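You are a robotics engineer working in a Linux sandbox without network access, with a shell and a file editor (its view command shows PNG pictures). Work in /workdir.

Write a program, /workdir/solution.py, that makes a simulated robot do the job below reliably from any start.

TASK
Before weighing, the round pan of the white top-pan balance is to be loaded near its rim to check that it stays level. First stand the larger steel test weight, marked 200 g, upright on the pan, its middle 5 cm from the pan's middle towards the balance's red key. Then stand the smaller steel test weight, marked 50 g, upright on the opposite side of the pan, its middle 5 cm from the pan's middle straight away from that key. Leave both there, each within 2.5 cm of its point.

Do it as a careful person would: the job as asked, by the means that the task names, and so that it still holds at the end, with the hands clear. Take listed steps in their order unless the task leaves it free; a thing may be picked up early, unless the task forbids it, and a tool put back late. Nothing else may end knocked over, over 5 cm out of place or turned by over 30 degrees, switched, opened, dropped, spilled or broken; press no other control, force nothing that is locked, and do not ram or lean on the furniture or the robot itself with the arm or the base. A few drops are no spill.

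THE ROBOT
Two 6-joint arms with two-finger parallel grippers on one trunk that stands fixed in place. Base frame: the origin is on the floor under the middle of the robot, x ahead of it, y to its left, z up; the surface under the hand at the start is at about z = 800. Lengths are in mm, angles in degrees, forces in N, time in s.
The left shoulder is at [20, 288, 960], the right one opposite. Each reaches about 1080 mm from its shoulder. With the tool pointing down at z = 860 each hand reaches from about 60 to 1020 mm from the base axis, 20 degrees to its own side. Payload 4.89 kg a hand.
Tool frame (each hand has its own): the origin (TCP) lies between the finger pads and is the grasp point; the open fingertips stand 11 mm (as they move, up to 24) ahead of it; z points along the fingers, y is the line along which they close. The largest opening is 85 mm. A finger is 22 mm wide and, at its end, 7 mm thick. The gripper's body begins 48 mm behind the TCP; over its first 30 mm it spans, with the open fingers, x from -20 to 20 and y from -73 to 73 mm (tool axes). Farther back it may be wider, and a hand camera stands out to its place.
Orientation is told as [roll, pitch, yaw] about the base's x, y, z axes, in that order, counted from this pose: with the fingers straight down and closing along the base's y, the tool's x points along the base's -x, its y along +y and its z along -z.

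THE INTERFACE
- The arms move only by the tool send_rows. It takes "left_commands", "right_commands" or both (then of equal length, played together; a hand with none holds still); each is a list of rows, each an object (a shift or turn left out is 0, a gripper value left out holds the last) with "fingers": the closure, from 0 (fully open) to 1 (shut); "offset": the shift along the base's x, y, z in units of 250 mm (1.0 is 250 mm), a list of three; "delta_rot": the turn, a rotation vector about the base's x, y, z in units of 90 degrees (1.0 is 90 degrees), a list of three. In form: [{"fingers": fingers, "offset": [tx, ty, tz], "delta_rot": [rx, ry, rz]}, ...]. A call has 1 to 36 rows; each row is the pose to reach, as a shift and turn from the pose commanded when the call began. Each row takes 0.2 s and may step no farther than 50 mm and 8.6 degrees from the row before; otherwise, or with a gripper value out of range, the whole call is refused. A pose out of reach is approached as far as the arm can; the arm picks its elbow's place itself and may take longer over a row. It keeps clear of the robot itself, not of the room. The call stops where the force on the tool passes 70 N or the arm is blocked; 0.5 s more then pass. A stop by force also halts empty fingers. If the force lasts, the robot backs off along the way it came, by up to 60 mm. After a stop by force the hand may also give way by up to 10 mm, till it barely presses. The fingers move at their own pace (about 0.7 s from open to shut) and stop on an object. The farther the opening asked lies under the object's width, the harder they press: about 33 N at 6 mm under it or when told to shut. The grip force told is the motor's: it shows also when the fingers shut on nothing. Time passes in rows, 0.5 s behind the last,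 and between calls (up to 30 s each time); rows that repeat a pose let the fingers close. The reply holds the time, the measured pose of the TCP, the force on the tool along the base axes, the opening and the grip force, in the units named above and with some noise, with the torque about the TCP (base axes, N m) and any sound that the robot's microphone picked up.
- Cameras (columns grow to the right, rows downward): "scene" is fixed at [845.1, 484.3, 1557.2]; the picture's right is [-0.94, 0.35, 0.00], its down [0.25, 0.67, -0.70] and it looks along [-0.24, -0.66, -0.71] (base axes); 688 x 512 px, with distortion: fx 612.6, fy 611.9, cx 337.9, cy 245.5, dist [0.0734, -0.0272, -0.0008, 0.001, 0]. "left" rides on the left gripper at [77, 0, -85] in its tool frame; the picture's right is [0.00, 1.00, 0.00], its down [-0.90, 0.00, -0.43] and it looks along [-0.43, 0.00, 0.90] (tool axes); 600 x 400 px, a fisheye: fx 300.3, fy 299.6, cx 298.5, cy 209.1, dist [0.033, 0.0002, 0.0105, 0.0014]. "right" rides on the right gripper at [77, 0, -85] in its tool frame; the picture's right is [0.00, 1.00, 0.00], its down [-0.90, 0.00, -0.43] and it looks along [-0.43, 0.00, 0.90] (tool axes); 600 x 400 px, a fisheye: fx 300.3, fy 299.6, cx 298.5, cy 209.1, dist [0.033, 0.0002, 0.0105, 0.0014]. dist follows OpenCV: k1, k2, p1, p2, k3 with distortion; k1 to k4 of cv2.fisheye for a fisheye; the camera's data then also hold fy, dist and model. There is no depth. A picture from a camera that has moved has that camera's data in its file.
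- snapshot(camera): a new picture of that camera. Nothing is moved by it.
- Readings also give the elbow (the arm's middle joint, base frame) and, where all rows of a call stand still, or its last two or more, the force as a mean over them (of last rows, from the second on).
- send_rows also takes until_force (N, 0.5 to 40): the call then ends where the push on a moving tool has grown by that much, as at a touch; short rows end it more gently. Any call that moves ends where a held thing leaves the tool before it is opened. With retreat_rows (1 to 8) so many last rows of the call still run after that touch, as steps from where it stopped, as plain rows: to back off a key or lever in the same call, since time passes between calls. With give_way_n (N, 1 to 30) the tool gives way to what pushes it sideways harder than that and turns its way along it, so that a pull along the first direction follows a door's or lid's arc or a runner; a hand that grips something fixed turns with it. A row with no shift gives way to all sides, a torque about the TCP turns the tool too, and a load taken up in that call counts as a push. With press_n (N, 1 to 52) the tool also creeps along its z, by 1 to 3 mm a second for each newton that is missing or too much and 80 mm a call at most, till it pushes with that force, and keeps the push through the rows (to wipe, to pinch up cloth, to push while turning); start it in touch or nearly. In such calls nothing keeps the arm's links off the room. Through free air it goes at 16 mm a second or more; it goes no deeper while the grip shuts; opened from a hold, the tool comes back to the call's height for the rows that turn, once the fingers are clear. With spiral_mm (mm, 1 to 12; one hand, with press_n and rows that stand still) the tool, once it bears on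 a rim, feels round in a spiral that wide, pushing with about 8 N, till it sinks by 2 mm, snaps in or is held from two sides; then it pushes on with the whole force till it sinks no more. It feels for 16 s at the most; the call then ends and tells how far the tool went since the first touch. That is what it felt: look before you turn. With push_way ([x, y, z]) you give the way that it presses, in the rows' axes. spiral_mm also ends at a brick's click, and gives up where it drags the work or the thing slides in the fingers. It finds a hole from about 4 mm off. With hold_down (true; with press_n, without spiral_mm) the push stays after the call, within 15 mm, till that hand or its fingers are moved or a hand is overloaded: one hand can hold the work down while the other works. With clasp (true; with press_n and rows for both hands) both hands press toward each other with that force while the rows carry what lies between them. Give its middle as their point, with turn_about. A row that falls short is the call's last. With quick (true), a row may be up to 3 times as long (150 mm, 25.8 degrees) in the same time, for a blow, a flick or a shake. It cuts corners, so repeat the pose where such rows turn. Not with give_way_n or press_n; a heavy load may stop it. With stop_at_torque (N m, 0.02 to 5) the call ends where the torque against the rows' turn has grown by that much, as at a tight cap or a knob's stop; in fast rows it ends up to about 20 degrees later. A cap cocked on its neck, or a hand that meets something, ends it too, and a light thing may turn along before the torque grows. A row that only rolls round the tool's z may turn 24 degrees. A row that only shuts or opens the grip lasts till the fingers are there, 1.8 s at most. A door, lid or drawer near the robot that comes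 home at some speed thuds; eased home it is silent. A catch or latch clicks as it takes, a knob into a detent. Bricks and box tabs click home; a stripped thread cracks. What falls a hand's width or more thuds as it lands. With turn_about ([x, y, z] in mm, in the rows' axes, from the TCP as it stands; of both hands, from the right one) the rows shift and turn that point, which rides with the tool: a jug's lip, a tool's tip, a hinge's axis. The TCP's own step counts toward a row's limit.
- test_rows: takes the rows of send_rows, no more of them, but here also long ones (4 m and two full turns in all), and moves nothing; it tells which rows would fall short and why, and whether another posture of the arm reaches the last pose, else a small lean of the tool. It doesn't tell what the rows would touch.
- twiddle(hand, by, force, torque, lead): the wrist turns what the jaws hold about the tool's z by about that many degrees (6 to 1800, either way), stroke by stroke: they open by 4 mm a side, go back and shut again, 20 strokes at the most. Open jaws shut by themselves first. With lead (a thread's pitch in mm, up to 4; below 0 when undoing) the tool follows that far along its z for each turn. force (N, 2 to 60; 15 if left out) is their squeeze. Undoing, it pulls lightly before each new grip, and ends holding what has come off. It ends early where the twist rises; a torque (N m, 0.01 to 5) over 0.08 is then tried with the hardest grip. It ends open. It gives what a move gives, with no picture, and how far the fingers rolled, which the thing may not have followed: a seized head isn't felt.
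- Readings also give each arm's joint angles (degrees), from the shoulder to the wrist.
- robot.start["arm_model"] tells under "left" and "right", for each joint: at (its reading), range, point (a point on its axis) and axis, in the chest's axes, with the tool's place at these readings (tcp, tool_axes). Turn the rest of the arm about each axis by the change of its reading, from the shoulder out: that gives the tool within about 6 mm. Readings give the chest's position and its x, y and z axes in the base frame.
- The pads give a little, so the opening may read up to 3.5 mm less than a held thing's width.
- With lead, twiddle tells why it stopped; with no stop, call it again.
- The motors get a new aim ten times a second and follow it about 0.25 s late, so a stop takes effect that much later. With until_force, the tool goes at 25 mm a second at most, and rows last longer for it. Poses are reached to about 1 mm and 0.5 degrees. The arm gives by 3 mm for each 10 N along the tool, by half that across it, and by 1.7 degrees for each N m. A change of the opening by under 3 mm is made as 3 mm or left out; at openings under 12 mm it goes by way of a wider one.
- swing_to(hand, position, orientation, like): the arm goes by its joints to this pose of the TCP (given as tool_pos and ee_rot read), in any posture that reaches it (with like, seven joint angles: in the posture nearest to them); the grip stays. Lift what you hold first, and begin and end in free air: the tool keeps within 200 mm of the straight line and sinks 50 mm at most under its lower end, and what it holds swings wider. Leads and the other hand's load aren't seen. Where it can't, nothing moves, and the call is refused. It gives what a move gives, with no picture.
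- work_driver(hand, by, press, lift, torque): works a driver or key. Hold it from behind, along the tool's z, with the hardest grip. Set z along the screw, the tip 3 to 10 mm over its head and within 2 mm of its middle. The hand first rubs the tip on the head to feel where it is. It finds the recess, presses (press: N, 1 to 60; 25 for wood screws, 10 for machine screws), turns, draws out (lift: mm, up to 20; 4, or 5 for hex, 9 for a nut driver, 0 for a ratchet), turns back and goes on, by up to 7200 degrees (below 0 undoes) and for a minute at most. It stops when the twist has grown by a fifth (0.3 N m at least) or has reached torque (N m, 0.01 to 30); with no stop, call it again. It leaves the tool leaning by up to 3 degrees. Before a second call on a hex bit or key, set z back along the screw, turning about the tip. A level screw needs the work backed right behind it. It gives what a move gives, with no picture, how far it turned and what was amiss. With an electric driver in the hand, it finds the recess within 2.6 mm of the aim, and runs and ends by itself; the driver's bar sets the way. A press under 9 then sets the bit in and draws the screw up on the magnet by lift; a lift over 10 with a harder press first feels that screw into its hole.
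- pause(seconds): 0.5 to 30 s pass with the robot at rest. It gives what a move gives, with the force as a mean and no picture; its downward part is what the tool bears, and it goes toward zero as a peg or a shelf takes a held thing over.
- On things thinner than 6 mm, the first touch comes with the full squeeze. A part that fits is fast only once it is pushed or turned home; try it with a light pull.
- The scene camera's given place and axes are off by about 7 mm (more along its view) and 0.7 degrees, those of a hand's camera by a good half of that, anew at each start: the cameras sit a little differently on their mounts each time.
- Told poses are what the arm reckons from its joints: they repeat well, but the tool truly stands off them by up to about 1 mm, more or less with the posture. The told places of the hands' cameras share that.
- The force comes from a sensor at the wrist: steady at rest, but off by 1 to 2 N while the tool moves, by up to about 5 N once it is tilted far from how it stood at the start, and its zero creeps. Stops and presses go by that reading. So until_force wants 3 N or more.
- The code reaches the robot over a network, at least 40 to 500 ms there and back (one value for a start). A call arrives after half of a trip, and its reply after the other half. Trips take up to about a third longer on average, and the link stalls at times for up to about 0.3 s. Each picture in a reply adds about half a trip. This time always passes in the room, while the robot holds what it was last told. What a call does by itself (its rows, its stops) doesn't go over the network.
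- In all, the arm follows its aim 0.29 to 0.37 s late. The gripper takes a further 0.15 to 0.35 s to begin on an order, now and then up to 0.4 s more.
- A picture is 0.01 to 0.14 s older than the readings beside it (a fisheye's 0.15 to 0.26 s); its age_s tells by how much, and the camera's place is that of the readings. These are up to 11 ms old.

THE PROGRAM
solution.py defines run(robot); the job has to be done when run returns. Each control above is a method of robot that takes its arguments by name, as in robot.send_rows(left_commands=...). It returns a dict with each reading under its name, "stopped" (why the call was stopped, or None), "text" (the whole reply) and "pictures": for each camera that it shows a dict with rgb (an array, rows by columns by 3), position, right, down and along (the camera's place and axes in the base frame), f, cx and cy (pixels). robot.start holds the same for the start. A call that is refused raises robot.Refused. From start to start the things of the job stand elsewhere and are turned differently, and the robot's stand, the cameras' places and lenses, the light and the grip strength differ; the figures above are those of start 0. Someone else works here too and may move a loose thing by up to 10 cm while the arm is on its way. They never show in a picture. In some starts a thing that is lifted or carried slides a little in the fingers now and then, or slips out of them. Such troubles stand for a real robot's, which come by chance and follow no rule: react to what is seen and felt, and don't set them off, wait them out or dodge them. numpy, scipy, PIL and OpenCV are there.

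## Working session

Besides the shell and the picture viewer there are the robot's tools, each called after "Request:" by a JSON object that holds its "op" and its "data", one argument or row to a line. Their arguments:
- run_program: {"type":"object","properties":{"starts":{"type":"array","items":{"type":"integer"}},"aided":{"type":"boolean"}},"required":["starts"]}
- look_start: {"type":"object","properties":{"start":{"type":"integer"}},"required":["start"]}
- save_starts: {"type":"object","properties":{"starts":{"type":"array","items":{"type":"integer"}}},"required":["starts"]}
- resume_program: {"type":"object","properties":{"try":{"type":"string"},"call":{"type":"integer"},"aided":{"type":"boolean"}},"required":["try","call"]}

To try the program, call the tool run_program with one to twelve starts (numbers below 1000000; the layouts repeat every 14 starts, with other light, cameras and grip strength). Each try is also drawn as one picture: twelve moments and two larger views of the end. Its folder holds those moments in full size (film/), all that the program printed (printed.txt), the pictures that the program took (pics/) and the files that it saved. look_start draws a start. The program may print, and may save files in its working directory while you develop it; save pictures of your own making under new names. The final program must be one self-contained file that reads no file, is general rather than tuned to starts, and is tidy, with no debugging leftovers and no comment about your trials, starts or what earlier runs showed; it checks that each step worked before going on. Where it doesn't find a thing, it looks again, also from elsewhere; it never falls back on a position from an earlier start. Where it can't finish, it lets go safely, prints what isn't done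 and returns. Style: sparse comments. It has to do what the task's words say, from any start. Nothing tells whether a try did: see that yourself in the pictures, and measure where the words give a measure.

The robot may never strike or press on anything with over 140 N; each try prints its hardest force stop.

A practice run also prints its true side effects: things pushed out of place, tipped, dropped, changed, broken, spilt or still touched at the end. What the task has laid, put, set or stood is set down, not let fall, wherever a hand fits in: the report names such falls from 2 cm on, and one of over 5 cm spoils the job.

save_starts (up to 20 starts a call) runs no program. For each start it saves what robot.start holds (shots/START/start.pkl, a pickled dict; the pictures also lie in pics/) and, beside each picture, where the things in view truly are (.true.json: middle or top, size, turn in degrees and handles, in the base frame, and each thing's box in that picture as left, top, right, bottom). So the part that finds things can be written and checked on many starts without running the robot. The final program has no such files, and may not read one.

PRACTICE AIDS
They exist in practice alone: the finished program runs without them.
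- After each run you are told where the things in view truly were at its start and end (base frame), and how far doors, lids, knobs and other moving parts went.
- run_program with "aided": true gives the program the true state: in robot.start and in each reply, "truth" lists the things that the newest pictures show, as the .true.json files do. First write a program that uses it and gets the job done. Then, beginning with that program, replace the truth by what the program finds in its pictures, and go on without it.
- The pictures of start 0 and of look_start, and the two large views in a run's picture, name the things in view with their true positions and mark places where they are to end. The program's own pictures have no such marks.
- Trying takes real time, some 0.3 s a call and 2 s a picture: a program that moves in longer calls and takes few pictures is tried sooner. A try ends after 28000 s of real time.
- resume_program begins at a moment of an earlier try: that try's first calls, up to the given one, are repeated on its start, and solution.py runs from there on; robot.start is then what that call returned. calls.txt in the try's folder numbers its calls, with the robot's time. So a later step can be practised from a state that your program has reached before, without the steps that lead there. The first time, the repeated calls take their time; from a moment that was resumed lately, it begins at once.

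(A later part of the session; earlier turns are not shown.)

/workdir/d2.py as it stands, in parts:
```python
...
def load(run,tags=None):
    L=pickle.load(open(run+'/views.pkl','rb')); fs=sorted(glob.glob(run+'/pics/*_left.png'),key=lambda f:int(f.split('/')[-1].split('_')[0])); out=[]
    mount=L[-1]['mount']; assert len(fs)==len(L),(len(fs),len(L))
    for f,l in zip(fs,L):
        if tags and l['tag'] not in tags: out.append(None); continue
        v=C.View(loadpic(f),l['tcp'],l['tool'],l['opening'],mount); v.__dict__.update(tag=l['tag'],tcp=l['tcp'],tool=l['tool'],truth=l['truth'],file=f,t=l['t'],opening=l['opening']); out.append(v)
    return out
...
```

Request:
{"op": "run_program", "data": {
  "starts": [107,108,109,110,111,112,113],
  "aided": false
}}

```text
start 107: the program ran to its end; ended at 517 s after 516 calls; force stops 0; side effects: none; picture: runs/016_start107/film.png
truly, at the start (base frame, mm): test weight middle [516.0, -36.0, 822.0], turned 94.0 degrees; top pan balance pan top [920.0, 100.0, 872.0], turned -90.0 degrees; test weight middle [669.0, 123.0, 814.0], turned 126.0 degrees; tag printer print key middle [840.0, 385.0, 890.0], slid to -0.0 (shut 0.0, open 3.0); mortar middle [710.0, 270.0, 832.0], turned -90.0 degrees; pestle middle [653.0, 430.0, 817.0], turned -82.0 degrees; tag printer power key middle [840.0, 460.0, 890.0], slid to -0.0 (shut 0.0, open 3.0); pellet press pump lever middle [821.0, 615.0, 1009.0], turned to -0.0 degrees (shut 0.0, open 28.0); top pan balance power key middle [761.0, 165.0, 839.0], slid to -0.0 (shut 0.0, open 3.0); tag printer lid middle [935.0, 420.0, 921.0], turned to -0.0 degrees (shut 0.0, open 100.0); sample bottle cap middle [735.0, -40.0, 897.0], turned -90.0 degrees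; glass beaker middle [745.0, -220.0, 836.0], turned -90.0 degrees; tag printer middle [873.0, 420.0, 848.0], turned -90.0 degrees; glass beaker middle [745.0, -130.0, 836.0], turned -90.0 degrees; glass beaker middle [745.0, -310.0, 836.0], turned -90.0 degrees; lab towel middle [536.0, 567.0, 801.0], its own corners [[442.0, 707.0, 802.0], [448.0, 431.0, 802.0], [622.0, 430.0, 801.0], [615.0, 706.0, 801.0]], 100% lying open
truly, at the end (base frame, mm): test weight middle [874.0, 118.0, 894.0], turned 53.0 degrees; top pan balance pan top [920.0, 100.0, 872.0], turned -90.0 degrees; test weight middle [964.0, 78.0, 886.0], turned 121.0 degrees; mortar middle [710.0, 270.0, 832.0], turned -90.0 degrees; top pan balance power key middle [761.0, 165.0, 839.0], slid to -0.0 (shut 0.0, open 3.0); top pan balance tare key middle [761.0, 100.0, 839.0], slid to -0.0 (shut 0.0, open 3.0); sample bottle cap middle [735.0, -40.0, 897.0], turned -90.0 degrees; top pan balance cal key middle [761.0, 35.0, 839.0], slid to -0.0 (shut 0.0, open 3.0); sample bottle middle [735.0, -40.0, 851.0], turned -90.0 degrees; pestle middle [653.0, 430.0, 817.0], turned -82.0 degrees; glass beaker middle [745.0, -130.0, 836.0], turned -90.0 degrees; tag printer print key middle [840.0, 385.0, 890.0], slid to -0.0 (shut 0.0, open 3.0)
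truly, parts that move: tag printer print key slides from 0 (shut) to 3 (open) mm: -0 at the start, -0 to -0 on the way, -0 at the end; tag printer power key slides from 0 (shut) to 3 (open) mm: -0 at the start, -0 to -0 on the way, -0 at the end; pellet press pump lever turns from 0 (shut) to 28 (open) degrees: -0 at the start, -0 to -0 on the way, -0 at the end; top pan balance power key slides from 0 (shut) to 3 (open) mm: -0 at the start, -0 to -0 on the way, -0 at the end; tag printer lid turns from 0 (shut) to 100 (open) degrees: -0 at the start, -0 to -0 on the way, -0 at the end; top pan balance tare key slides from 0 (shut) to 3 (open) mm: -0 at the start, -0 to -0 on the way, -0 at the end; top pan balance cal key slides from 0 (shut) to 3 (open) mm: -0 at the start, -0 to -0 on the way, -0 at the end; pellet press release valve turns from 0 (shut) to 90 (open) degrees: 90 at the start, 90 to 90 on the way, 90 at the end
The 200 g weight: it slipped out of the fingers. Looking again.
The 200 g weight: it slipped out of the fingers. Looking again.
The 200 g weight: it slipped out of the fingers. Looking again.
Both weights stand at their points on the pan.

start 108: the program ran to its end; ended at 612 s after 420 calls; force stops 0; side effects: none; picture: runs/016_start108/film.png
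truly, at the start (base frame, mm): test weight middle [559.0, -173.0, 822.0], turned -5.0 degrees; top pan balance pan top [920.0, 50.0, 872.0], turned -90.0 degrees; test weight middle [463.0, -311.0, 814.0], turned -94.0 degrees; sample bottle cap middle [735.0, -90.0, 897.0], turned -90.0 degrees; glass beaker middle [745.0, -270.0, 836.0], turned -90.0 degrees; glass beaker middle [745.0, -180.0, 836.0], turned -90.0 degrees; sample bottle middle [735.0, -90.0, 851.0], turned -90.0 degrees; glass beaker middle [745.0, -360.0, 836.0], turned -90.0 degrees; mortar middle [710.0, 220.0, 832.0], turned -90.0 degrees; top pan balance power key middle [761.0, 115.0, 839.0], slid to -0.0 (shut 0.0, open 3.0); top pan balance tare key middle [761.0, 50.0, 839.0], slid to -0.0 (shut 0.0, open 3.0); top pan balance cal key middle [761.0, -15.0, 839.0], slid to -0.0 (shut 0.0, open 3.0); glass beaker middle [760.0, -450.0, 847.0], turned -90.0 degrees; acidity meter cal key middle [842.0, -240.0, 842.0], slid to -0.0 (shut 0.0, open 3.0); acidity meter electrode holder middle [904.0, -333.0, 1052.0], slid to 0.1 (shut 0.0, open 110.0); acidity meter read key middle [842.0, -200.0, 842.0], slid to -0.0 (shut 0.0, open 3.0)
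truly, at the end (base frame, mm): test weight middle [873.0, 69.0, 894.0], turned -3.0 degrees; top pan balance pan top [920.0, 50.0, 872.0], turned -90.0 degrees; test weight middle [965.0, 31.0, 886.0], turned -109.0 degrees; mortar middle [710.0, 220.0, 832.0], turned -90.0 degrees; top pan balance power key middle [761.0, 115.0, 839.0], slid to -0.0 (shut 0.0, open 3.0); top pan balance tare key middle [761.0, 50.0, 839.0], slid to -0.0 (shut 0.0, open 3.0); pestle middle [653.0, 380.0, 817.0], turned -82.0 degrees; sample bottle cap middle [735.0, -90.0, 897.0], turned -90.0 degrees; top pan balance cal key middle [761.0, -15.0, 839.0], slid to -0.0 (shut 0.0, open 3.0); sample bottle middle [735.0, -90.0, 851.0], turned -90.0 degrees; tag printer print key middle [840.0, 335.0, 890.0], slid to -0.0 (shut 0.0, open 3.0); lab towel middle [536.0, 517.0, 801.0], its own corners [[442.0, 657.0, 802.0], [448.0, 381.0, 802.0], [622.0, 380.0, 801.0], [615.0, 656.0, 801.0]], 100% lying open
truly, parts that move: top pan balance power key slides from 0 (shut) to 3 (open) mm: -0 at the start, -0 to -0 on the way, -0 at the end; top pan balance tare key slides from 0 (shut) to 3 (open) mm: -0 at the start, -0 to -0 on the way, -0 at the end; top pan balance cal key slides from 0 (shut) to 3 (open) mm: -0 at the start, -0 to -0 on the way, -0 at the end; acidity meter cal key slides from 0 (shut) to 3 (open) mm: -0 at the start, -0 to -0 on the way, -0 at the end; acidity meter electrode holder slides from 0 (shut) to 110 (open) mm: 0.1 at the start, 0.1 to 0.1 on the way, 0.1 at the end; acidity meter read key slides from 0 (shut) to 3 (open) mm: -0 at the start, -0 to -0 on the way, -0 at the end; tag printer print key slides from 0 (shut) to 3 (open) mm: -0 at the start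, -0 to -0 on the way, -0 at the end; acidity meter power key slides from 0 (shut) to 3 (open) mm: -0 at the start, -0 to -0 on the way, -0 at the end
The 200 g weight: it slid in the fingers. Looking again.
The 50 g weight: it slipped out of the fingers. Looking again.
Both weights stand at their points on the pan.

start 109: the program ran to its end; ended at 278 s after 223 calls; force stops 0; side effects: none; picture: runs/016_start109/film.png
truly, at the start (base frame, mm): test weight middle [444.0, -88.0, 822.0], turned -58.0 degrees; top pan balance pan top [870.0, 50.0, 872.0], turned -90.0 degrees; test weight middle [550.0, -171.0, 814.0], turned 83.0 degrees; acidity meter electrode holder middle [854.0, -333.0, 1052.0], slid to 0.1 (shut 0.0, open 110.0); mortar middle [660.0, 220.0, 832.0], turned -90.0 degrees; sample bottle cap middle [685.0, -90.0, 897.0], turned -90.0 degrees; glass beaker middle [695.0, -270.0, 836.0], turned -90.0 degrees; tag printer print key middle [790.0, 335.0, 890.0], slid to -0.0 (shut 0.0, open 3.0); glass beaker middle [695.0, -180.0, 836.0], turned -90.0 degrees; glass beaker middle [695.0, -360.0, 836.0], turned -90.0 degrees; top pan balance power key middle [711.0, 115.0, 839.0], slid to -0.0 (shut 0.0, open 3.0); acidity meter cal key middle [792.0, -240.0, 842.0], slid to -0.0 (shut 0.0, open 3.0); acidity meter read key middle [792.0, -200.0, 842.0], slid to -0.0 (shut 0.0, open 3.0); pestle middle [603.0, 380.0, 817.0], turned -82.0 degrees; sample bottle middle [685.0, -90.0, 851.0], turned -90.0 degrees; tag printer power key middle [790.0, 410.0, 890.0], slid to -0.0 (shut 0.0, open 3.0)
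truly, at the end (base frame, mm): test weight middle [824.0, 68.0, 894.0], turned -64.0 degrees; top pan balance pan top [870.0, 50.0, 872.0], turned -90.0 degrees; test weight middle [916.0, 30.0, 886.0], turned 78.0 degrees; mortar middle [660.0, 220.0, 832.0], turned -90.0 degrees; top pan balance power key middle [711.0, 115.0, 839.0], slid to -0.0 (shut 0.0, open 3.0); top pan balance tare key middle [711.0, 50.0, 839.0], slid to -0.0 (shut 0.0, open 3.0); pestle middle [603.0, 380.0, 817.0], turned -82.0 degrees; top pan balance cal key middle [711.0, -15.0, 839.0], slid to -0.0 (shut 0.0, open 3.0); sample bottle cap middle [685.0, -90.0, 897.0], turned -90.0 degrees; sample bottle middle [685.0, -90.0, 851.0], turned -90.0 degrees; tag printer print key middle [790.0, 335.0, 890.0], slid to -0.0 (shut 0.0, open 3.0); top pan balance middle [830.0, 50.0, 836.0], turned -90.0 degrees; tag printer power key middle [790.0, 410.0, 890.0], slid to -0.0 (shut 0.0, open 3.0); lab towel middle [486.0, 517.0, 801.0], its own corners [[392.0, 657.0, 802.0], [398.0, 381.0, 802.0], [572.0, 380.0, 801.0], [565.0, 656.0, 801.0]], 100% lying open; glass beaker middle [695.0, -180.0, 836.0], turned -90.0 degrees
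truly, parts that move: acidity meter electrode holder slides from 0 (shut) to 110 (open) mm: 0.1 at the start, 0.1 to 0.1 on the way, 0.1 at the end; tag printer print key slides from 0 (shut) to 3 (open) mm: -0 at the start, -0 to -0 on the way, -0 at the end; top pan balance power key slides from 0 (shut) to 3 (open) mm: -0 at the start, -0 to -0 on the way, -0 at the end; acidity meter cal key slides from 0 (shut) to 3 (open) mm: -0 at the start, -0 to -0 on the way, -0 at the end; acidity meter read key slides from 0 (shut) to 3 (open) mm: -0 at the start, -0 to -0 on the way, -0 at the end; tag printer power key slides from 0 (shut) to 3 (open) mm: -0 at the start, -0 to -0 on the way, -0 at the end; top pan balance tare key slides from 0 (shut) to 3 (open) mm: -0 at the start, -0 to -0 on the way, -0 at the end; tag printer lid turns from 0 (shut) to 100 (open) degrees: -0 at the start, -0 to -0 on the way, -0 at the end
Both weights stand at their points on the pan.

start 110: the program ran to its end; ended at 276 s after 227 calls; force stops 0; side effects: none; picture: runs/016_start110/film.png
truly, at the start (base frame, mm): test weight middle [458.0, -92.0, 822.0], turned -101.0 degrees; top pan balance pan top [820.0, 100.0, 872.0], turned -90.0 degrees; test weight middle [354.0, -35.0, 814.0], turned -65.0 degrees; glass beaker middle [645.0, -220.0, 836.0], turned -90.0 degrees; glass beaker middle [645.0, -310.0, 836.0], turned -90.0 degrees; sample bottle cap middle [635.0, -40.0, 897.0], turned -90.0 degrees; glass beaker middle [645.0, -130.0, 836.0], turned -90.0 degrees; acidity meter electrode holder middle [804.0, -283.0, 1052.0], slid to 0.1 (shut 0.0, open 110.0); glass beaker middle [660.0, -400.0, 847.0], turned -90.0 degrees;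 sample bottle middle [635.0, -40.0, 851.0], turned -90.0 degrees; acidity meter cal key middle [742.0, -190.0, 842.0], slid to -0.0 (shut 0.0, open 3.0); acidity meter read key middle [742.0, -150.0, 842.0], slid to -0.0 (shut 0.0, open 3.0); mortar middle [610.0, 270.0, 832.0], turned -90.0 degrees; acidity meter power key middle [742.0, -110.0, 842.0], slid to -0.0 (shut 0.0, open 3.0); hotplate stirrer heat dial middle [665.0, -495.0, 860.0], turned to 0.0 degrees (shut 0.0, open 240.0); pestle middle [553.0, 430.0, 817.0], turned -82.0 degrees
truly, at the end (base frame, mm): test weight middle [774.0, 119.0, 894.0], turned -106.0 degrees; top pan balance pan top [820.0, 100.0, 872.0], turned -90.0 degrees; test weight middle [865.0, 80.0, 886.0], turned -71.0 degrees; top pan balance power key middle [661.0, 165.0, 839.0], slid to -0.0 (shut 0.0, open 3.0); top pan balance tare key middle [661.0, 100.0, 839.0], slid to -0.0 (shut 0.0, open 3.0); mortar middle [610.0, 270.0, 832.0], turned -90.0 degrees; sample bottle cap middle [635.0, -40.0, 897.0], turned -90.0 degrees; top pan balance cal key middle [661.0, 35.0, 839.0], slid to -0.0 (shut 0.0, open 3.0); sample bottle middle [635.0, -40.0, 851.0], turned -90.0 degrees; pestle middle [553.0, 430.0, 817.0], turned -82.0 degrees; top pan balance middle [780.0, 100.0, 836.0], turned -90.0 degrees; tag printer print key middle [740.0, 385.0, 890.0], slid to -0.0 (shut 0.0, open 3.0); glass beaker middle [645.0, -130.0, 836.0], turned -90.0 degrees; acidity meter power key middle [742.0, -110.0, 842.0], slid to -0.0 (shut 0.0, open 3.0); burette stopcock middle [720.0, -845.0, 1000.0], turned to 0.0 degrees (shut 0.0, open 90.0); tag printer power key middle [740.0, 460.0, 890.0], slid to -0.0 (shut 0.0, open 3.0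)
truly, parts that move: acidity meter electrode holder slides from 0 (shut) to 110 (open) mm: 0.1 at the start, 0.1 to 0.1 on the way, 0.1 at the end; acidity meter cal key slides from 0 (shut) to 3 (open) mm: -0 at the start, -0 to -0 on the way, -0 at the end; acidity meter read key slides from 0 (shut) to 3 (open) mm: -0 at the start, -0 to -0 on the way, -0 at the end; acidity meter power key slides from 0 (shut) to 3 (open) mm: -0 at the start, -0 to -0 on the way, -0 at the end; hotplate stirrer heat dial turns from 0 (shut) to 240 (open) degrees: 0 at the start, 0 to 0 on the way, 0 at the end; top pan balance power key slides from 0 (shut) to 3 (open) mm: -0 at the start, -0 to -0 on the way, -0 at the end; tag printer print key slides from 0 (shut) to 3 (open) mm: -0 at the start, -0 to -0 on the way, -0 at the end; top pan balance tare key slides from 0 (shut) to 3 (open) mm: -0 at the start, -0 to -0 on the way, -0 at the end
Both weights stand at their points on the pan.

start 111: the program ran to its end; ended at 258 s after 223 calls; force stops 0; side effects: none; picture: runs/016_start111/film.png
truly, at the start (base frame, mm): test weight middle [412.0, 25.0, 822.0], turned 100.0 degrees; top pan balance pan top [870.0, 50.0, 872.0], turned -90.0 degrees; test weight middle [473.0, -183.0, 814.0], turned -2.0 degrees; glass beaker middle [695.0, -270.0, 836.0], turned -90.0 degrees; sample bottle cap middle [685.0, -90.0, 897.0], turned -90.0 degrees; glass beaker middle [695.0, -360.0, 836.0], turned -90.0 degrees; glass beaker middle [695.0, -180.0, 836.0], turned -90.0 degrees; mortar middle [660.0, 220.0, 832.0], turned -90.0 degrees; sample bottle middle [685.0, -90.0, 851.0], turned -90.0 degrees; top pan balance power key middle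 [711.0, 115.0, 839.0], slid to -0.0 (shut 0.0, open 3.0); acidity meter electrode holder middle [854.0, -333.0, 1052.0], slid to 0.1 (shut 0.0, open 110.0); glass beaker middle [710.0, -450.0, 847.0], turned -90.0 degrees; acidity meter cal key middle [792.0, -240.0, 842.0], slid to -0.0 (shut 0.0, open 3.0); top pan balance tare key middle [711.0, 50.0, 839.0], slid to -0.0 (shut 0.0, open 3.0); acidity meter read key middle [792.0, -200.0, 842.0], slid to -0.0 (shut 0.0, open 3.0); acidity meter power key middle [792.0, -160.0, 842.0], slid to -0.0 (shut 0.0, open 3.0)
truly, at the end (base frame, mm): test weight middle [823.0, 69.0, 894.0], turned 94.0 degrees; top pan balance pan top [870.0, 50.0, 872.0], turned -90.0 degrees; test weight middle [915.0, 31.0, 886.0], turned -8.0 degrees; mortar middle [660.0, 220.0, 832.0], turned -90.0 degrees; top pan balance power key middle [711.0, 115.0, 839.0], slid to -0.0 (shut 0.0, open 3.0); top pan balance tare key middle [711.0, 50.0, 839.0], slid to -0.0 (shut 0.0, open 3.0); pestle middle [603.0, 380.0, 817.0], turned -82.0 degrees; top pan balance cal key middle [711.0, -15.0, 839.0], slid to -0.0 (shut 0.0, open 3.0); sample bottle cap middle [685.0, -90.0, 897.0], turned -90.0 degrees; sample bottle middle [685.0, -90.0, 851.0], turned -90.0 degrees; tag printer print key middle [790.0, 335.0, 890.0], slid to -0.0 (shut 0.0, open 3.0); top pan balance middle [830.0, 50.0, 836.0], turned -90.0 degrees; tag printer power key middle [790.0, 410.0, 890.0], slid to -0.0 (shut 0.0, open 3.0); lab towel middle [486.0, 517.0, 801.0], its own corners [[392.0, 657.0, 802.0], [398.0, 381.0, 802.0], [572.0, 380.0, 801.0], [565.0, 656.0, 801.0]], 100% lying open; glass beaker middle [695.0, -180.0, 836.0], turned -90.0 degrees
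truly, parts that move: top pan balance power key slides from 0 (shut) to 3 (open) mm: -0 at the start, -0 to -0 on the way, -0 at the end; acidity meter electrode holder slides from 0 (shut) to 110 (open) mm: 0.1 at the start, 0.1 to 0.1 on the way, 0.1 at the end; acidity meter cal key slides from 0 (shut) to 3 (open) mm: -0 at the start, -0 to -0 on the way, -0 at the end; top pan balance tare key slides from 0 (shut) to 3 (open) mm: -0 at the start, -0 to -0 on the way, -0 at the end; acidity meter read key slides from 0 (shut) to 3 (open) mm: -0 at the start, -0 to -0 on the way, -0 at the end; acidity meter power key slides from 0 (shut) to 3 (open) mm: -0 at the start, -0 to -0 on the way, -0 at the end; top pan balance cal key slides from 0 (shut) to 3 (open) mm: -0 at the start, -0 to -0 on the way, -0 at the end; tag printer print key slides from 0 (shut) to 3 (open) mm: -0 at the start, -0 to -0 on the way, -0 at the end
Both weights stand at their points on the pan.

start 112: the program ran to its end; ended at 310 s after 228 calls; force stops 0; side effects: none; picture: runs/016_start112/film.png
truly, at the start (base frame, mm): test weight middle [560.0, -128.0, 822.0], turned 4.0 degrees; top pan balance pan top [820.0, 100.0, 872.0], turned -90.0 degrees; test weight middle [456.0, -245.0, 814.0], turned -8.0 degrees; acidity meter electrode holder middle [804.0, -283.0, 1052.0], slid to 0.1 (shut 0.0, open 110.0); glass beaker middle [645.0, -310.0, 836.0], turned -90.0 degrees; glass beaker middle [660.0, -400.0, 847.0], turned -90.0 degrees; glass beaker middle [645.0, -220.0, 836.0], turned -90.0 degrees; acidity meter cal key middle [742.0, -190.0, 842.0], slid to -0.0 (shut 0.0, open 3.0); hotplate stirrer heat dial middle [665.0, -495.0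, 860.0], turned to 0.0 degrees (shut 0.0, open 240.0); top pan balance power key middle [661.0, 165.0, 839.0], slid to -0.0 (shut 0.0, open 3.0); acidity meter read key middle [742.0, -150.0, 842.0], slid to -0.0 (shut 0.0, open 3.0); mortar middle [610.0, 270.0, 832.0], turned -90.0 degrees; top pan balance tare key middle [661.0, 100.0, 839.0], slid to -0.0 (shut 0.0, open 3.0); glass beaker middle [645.0, -130.0, 836.0], turned -90.0 degrees; sample bottle cap middle [635.0, -40.0, 897.0], turned -90.0 degrees; stir bar middle [760.0, -410.0, 805.0], turned -60.0 degrees
truly, at the end (base frame, mm): test weight middle [773.0, 118.0, 894.0], turned -1.0 degrees; top pan balance pan top [820.0, 100.0, 872.0], turned -90.0 degrees; test weight middle [866.0, 80.0, 886.0], turned -13.0 degrees; top pan balance power key middle [661.0, 165.0, 839.0], slid to -0.0 (shut 0.0, open 3.0); top pan balance tare key middle [661.0, 100.0, 839.0], slid to -0.0 (shut 0.0, open 3.0); mortar middle [610.0, 270.0, 832.0], turned -90.0 degrees; sample bottle cap middle [635.0, -40.0, 897.0], turned -90.0 degrees; top pan balance cal key middle [661.0, 35.0, 839.0], slid to -0.0 (shut 0.0, open 3.0); sample bottle middle [635.0, -40.0, 851.0], turned -90.0 degrees; pestle middle [553.0, 430.0, 817.0], turned -82.0 degrees; top pan balance middle [780.0, 100.0, 836.0], turned -90.0 degrees; tag printer print key middle [740.0, 385.0, 890.0], slid to -0.0 (shut 0.0, open 3.0); glass beaker middle [645.0, -130.0, 836.0], turned -90.0 degrees; acidity meter power key middle [742.0, -110.0, 842.0], slid to -0.0 (shut 0.0, open 3.0); burette stopcock middle [720.0, -845.0, 1000.0], turned to 0.0 degrees (shut 0.0, open 90.0); tag printer power key middle [740.0, 460.0, 890.0], slid to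 -0.0 (shut 0.0, open 3.0)
truly, parts that move: acidity meter electrode holder slides from 0 (shut) to 110 (open) mm: 0.1 at the start, 0.1 to 0.1 on the way, 0.1 at the end; acidity meter cal key slides from 0 (shut) to 3 (open) mm: -0 at the start, -0 to -0 on the way, -0 at the end; hotplate stirrer heat dial turns from 0 (shut) to 240 (open) degrees: 0 at the start, 0 to 0 on the way, 0 at the end; top pan balance power key slides from 0 (shut) to 3 (open) mm: -0 at the start, -0 to -0 on the way, -0 at the end; acidity meter read key slides from 0 (shut) to 3 (open) mm: -0 at the start, -0 to -0 on the way, -0 at the end; top pan balance tare key slides from 0 (shut) to 3 (open) mm: -0 at the start, -0 to -0 on the way, -0 at the end; top pan balance cal key slides from 0 (shut) to 3 (open) mm: -0 at the start, -0 to -0 on the way, -0 at the end; tag printer print key slides from 0 (shut) to 3 (open) mm: -0 at the start, -0 to -0 on the way, -0 at the end
Both weights stand at their points on the pan.

start 113: the program ran to its end; ended at 1294 s after 1007 calls; force stops 0; side effects: none; picture: runs/016_start113/film.png
truly, at the start (base frame, mm): test weight middle [419.0, -99.0, 822.0], turned 172.0 degrees; top pan balance pan top [820.0, 50.0, 872.0], turned -90.0 degrees; test weight middle [372.0, 41.0, 814.0], turned -37.0 degrees; sample bottle cap middle [635.0, -90.0, 897.0], turned -90.0 degrees; glass beaker middle [645.0, -180.0, 836.0], turned -90.0 degrees; sample bottle middle [635.0, -90.0, 851.0], turned -90.0 degrees; glass beaker middle [645.0, -270.0, 836.0], turned -90.0 degrees; acidity meter electrode holder middle [804.0, -333.0, 1052.0], slid to 0.1 (shut 0.0, open 110.0); tag printer print key middle [740.0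, 335.0, 890.0], slid to -0.0 (shut 0.0, open 3.0); glass beaker middle [645.0, -360.0, 836.0], turned -90.0 degrees; acidity meter read key middle [742.0, -200.0, 842.0], slid to -0.0 (shut 0.0, open 3.0); acidity meter power key middle [742.0, -160.0, 842.0], slid to -0.0 (shut 0.0, open 3.0); acidity meter cal key middle [742.0, -240.0, 842.0], slid to -0.0 (shut 0.0, open 3.0); mortar middle [610.0, 220.0, 832.0], turned -90.0 degrees; top pan balance cal key middle [661.0, -15.0, 839.0], slid to -0.0 (shut 0.0, open 3.0); tag printer power key middle [740.0, 410.0, 890.0], slid to -0.0 (shut 0.0, open 3.0)
truly, at the end (base frame, mm): test weight middle [775.0, 69.0, 894.0], turned 1.0 degrees; top pan balance pan top [820.0, 50.0, 872.0], turned -90.0 degrees; test weight middle [866.0, 31.0, 886.0], turned -37.0 degrees; mortar middle [610.0, 220.0, 832.0], turned -90.0 degrees; top pan balance power key middle [661.0, 115.0, 839.0], slid to -0.0 (shut 0.0, open 3.0); top pan balance tare key middle [661.0, 50.0, 839.0], slid to -0.0 (shut 0.0, open 3.0); top pan balance cal key middle [661.0, -15.0, 839.0], slid to -0.0 (shut 0.0, open 3.0); sample bottle cap middle [635.0, -90.0, 897.0], turned -90.0 degrees; pestle middle [553.0, 380.0, 817.0], turned -82.0 degrees; sample bottle middle [635.0, -90.0, 851.0], turned -90.0 degrees; tag printer print key middle [740.0, 335.0, 890.0], slid to -0.0 (shut 0.0, open 3.0); top pan balance middle [780.0, 50.0, 836.0], turned -90.0 degrees; tag printer power key middle [740.0, 410.0, 890.0], slid to -0.0 (shut 0.0, open 3.0); glass beaker middle [645.0, -180.0, 836.0], turned -90.0 degrees; tag printer lid middle [834.0, 370.0, 921.0], turned to -0.0 degrees (shut 0.0, open 100.0); lab towel middle [436.0, 518.0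, 801.0], its own corners [[342.0, 657.0, 802.0], [348.0, 382.0, 802.0], [521.0, 381.0, 801.0], [515.0, 656.0, 801.0]], 100% lying open
truly, parts that move: acidity meter electrode holder slides from 0 (shut) to 110 (open) mm: 0.1 at the start, 0.1 to 0.1 on the way, 0.1 at the end; tag printer print key slides from 0 (shut) to 3 (open) mm: -0 at the start, -0 to -0 on the way, -0 at the end; acidity meter read key slides from 0 (shut) to 3 (open) mm: -0 at the start, -0 to -0 on the way, -0 at the end; acidity meter power key slides from 0 (shut) to 3 (open) mm: -0 at the start, -0 to -0 on the way, -0 at the end; acidity meter cal key slides from 0 (shut) to 3 (open) mm: -0 at the start, -0 to -0 on the way, -0 at the end; top pan balance cal key slides from 0 (shut) to 3 (open) mm: -0 at the start, -0 to -0 on the way, -0 at the end; tag printer power key slides from 0 (shut) to 3 (open) mm: -0 at the start, -0 to -0 on the way, -0 at the end; top pan balance power key slides from 0 (shut) to 3 (open) mm: -0 at the start, -0 to -0 on the way, -0 at the end
The 200 g weight: it slipped out of the fingers. Looking again.
The 200 g weight: it slipped out of the fingers. Looking again.
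The 200 g weight: it slid in the fingers. Looking again.
The 200 g weight: it slipped out of the fingers. Looking again.
The 200 g weight: it slipped out of the fingers. Looking again.
The 50 g weight: it slipped out of the fingers. Looking again.
Both weights stand at their points on the pan.
```

```bash
cd /workdir && cmp core.py solution.py && cmp solution.py runs/016_start113/solution.py && ls runs/016_start113/pics | tail -6 && cat > final_check.py <<'EOF'
import glob, json, sys, os
import numpy as np, cv2
ends = {100:((820,50),(773,69),(865,30)),101:((870,0),(825,18),(916,-21)),102:((820,50),(773,69),(866,31)),
103:((870,50),(824,68),(916,30)),104:((870,0),(823,19),(917,-18)),105:((870,0),(824,18),(917,-19)),106:((820,0),(773,18),(867,-20)),
107:((920,100),(874,118),(964,78)),108:((920,50),(873,69),(965,31)),109:((870,50),(824,68),(916,30)),110:((820,100),(774,119),(865,80)),
111:((870,50),(823,69),(915,31)),112:((820,100),(773,118),(866,80)),113:((820,50),(775,69),(866,31))}
u=np.array([-159,65.]);u/=np.linalg.norm(u)
tiles=[]
for s,(p,a,b) in ends.items():
    p=np.array(p,float)
    print(s, np.round(np.linalg.norm(a-(p+50*u)),1), np.round(np.linalg.norm(b-(p-50*u)),1))
    d=glob.glob(f'runs/*_start{s}')[0]
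    fs=sorted(glob.glob(d+'/pics/*left.png'),key=lambda f:int(os.path.basename(f).split('_')[0]))
    f=fs[-6]
    j=json.load(open(f[:-4]+'.json')); im=cv2.imread(f)
    R=np.array([j[k] for k in('right','down','along')]); l=R@(np.r_[p,885]-np.array(j['position']))
    r=np.hypot(*l[:2]); t=np.arctan2(r,l[2]); c=l[:2]/r*t*j['f']+(j['cx'],j['cy'])
    crop=cv2.getRectSubPix(im,(160,160),tuple(map(float,c)))
    crop=cv2.resize(crop,(300,300),interpolation=cv2.INTER_CUBIC); cv2.putText(crop,str(s),(4,20),0,0.7,(0,255,255),2); tiles.append(crop)
tiles.append(tiles[0]*0)
cv2.imwrite('ends_montage.png',np.vstack([np.hstack(tiles[i:i+5]) for i in (0,5,10)]))
EOF
python final_check.py
```

```text
991_left.json
991_left.png
994_left.json
994_left.png
997_left.json
997_left.png
100 0.7 1.7
101 1.6 2.1
102 0.7 0.3
103 1.0 1.1
104 0.7 1.2
105 1.0 0.7
106 1.2 1.3
107 1.0 3.8
108 0.7 1.3
109 1.0 1.1
110 0.3 1.7
111 0.7 1.3
112 1.2 1.1
113 1.3 0.3
```

View /workdir/ends_montage.png

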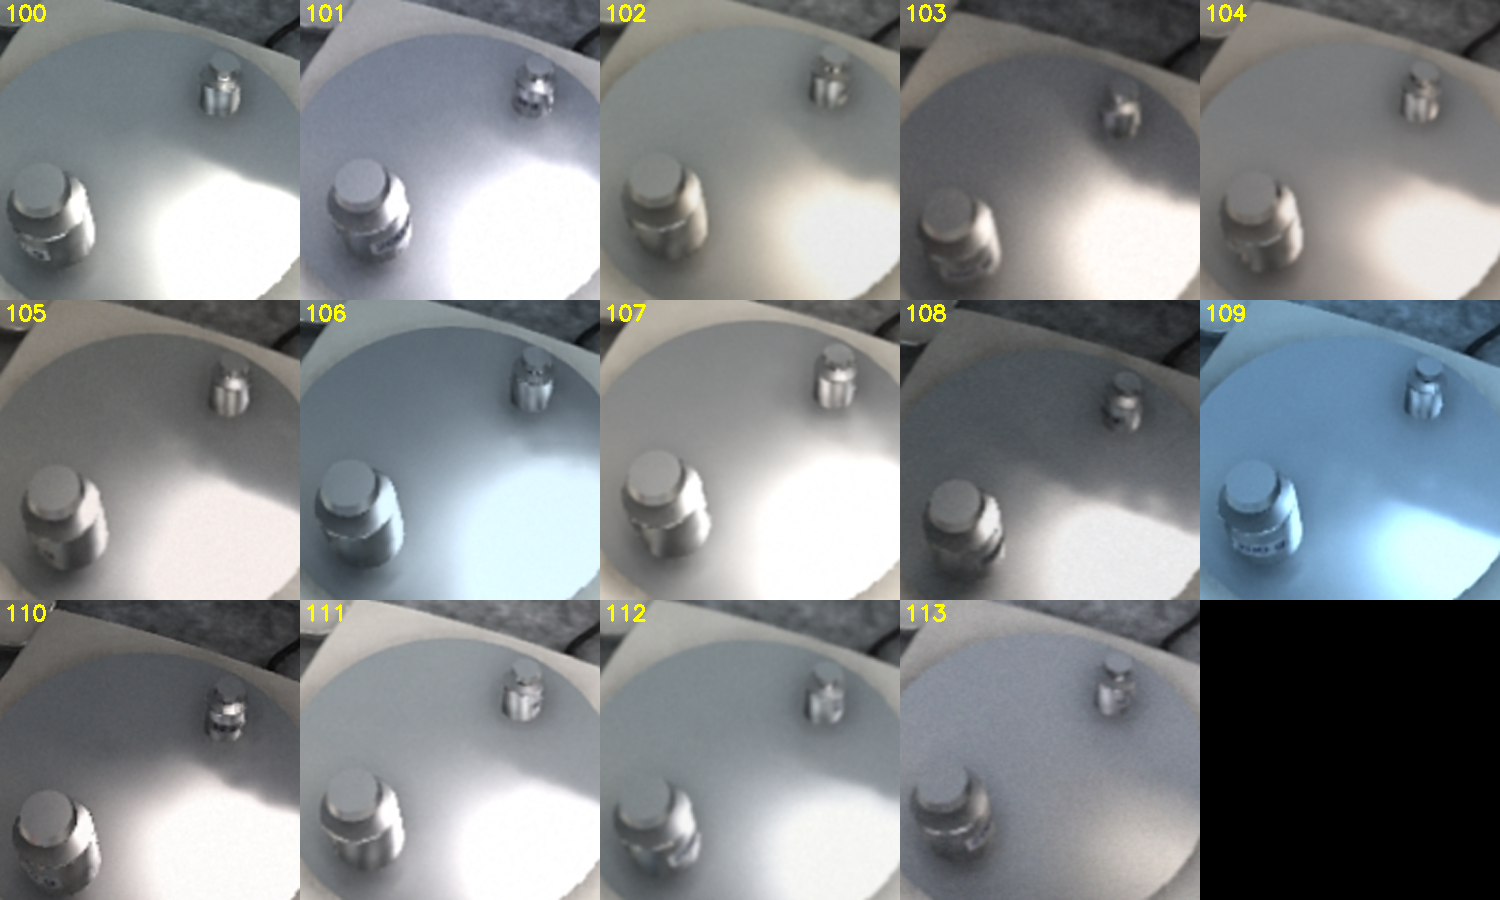

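View /workdir/runs/016_start113/film.png

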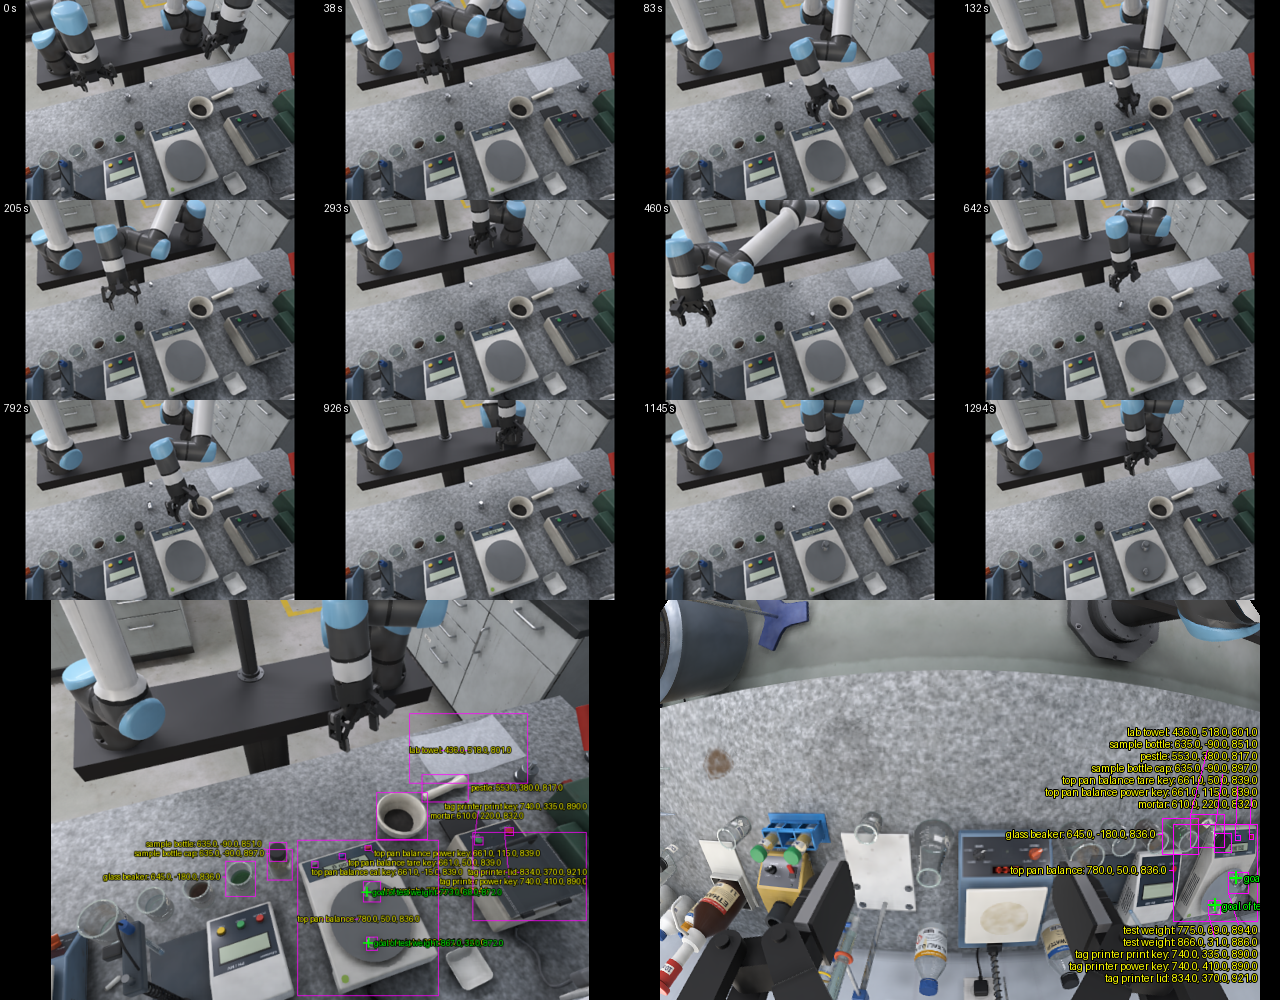

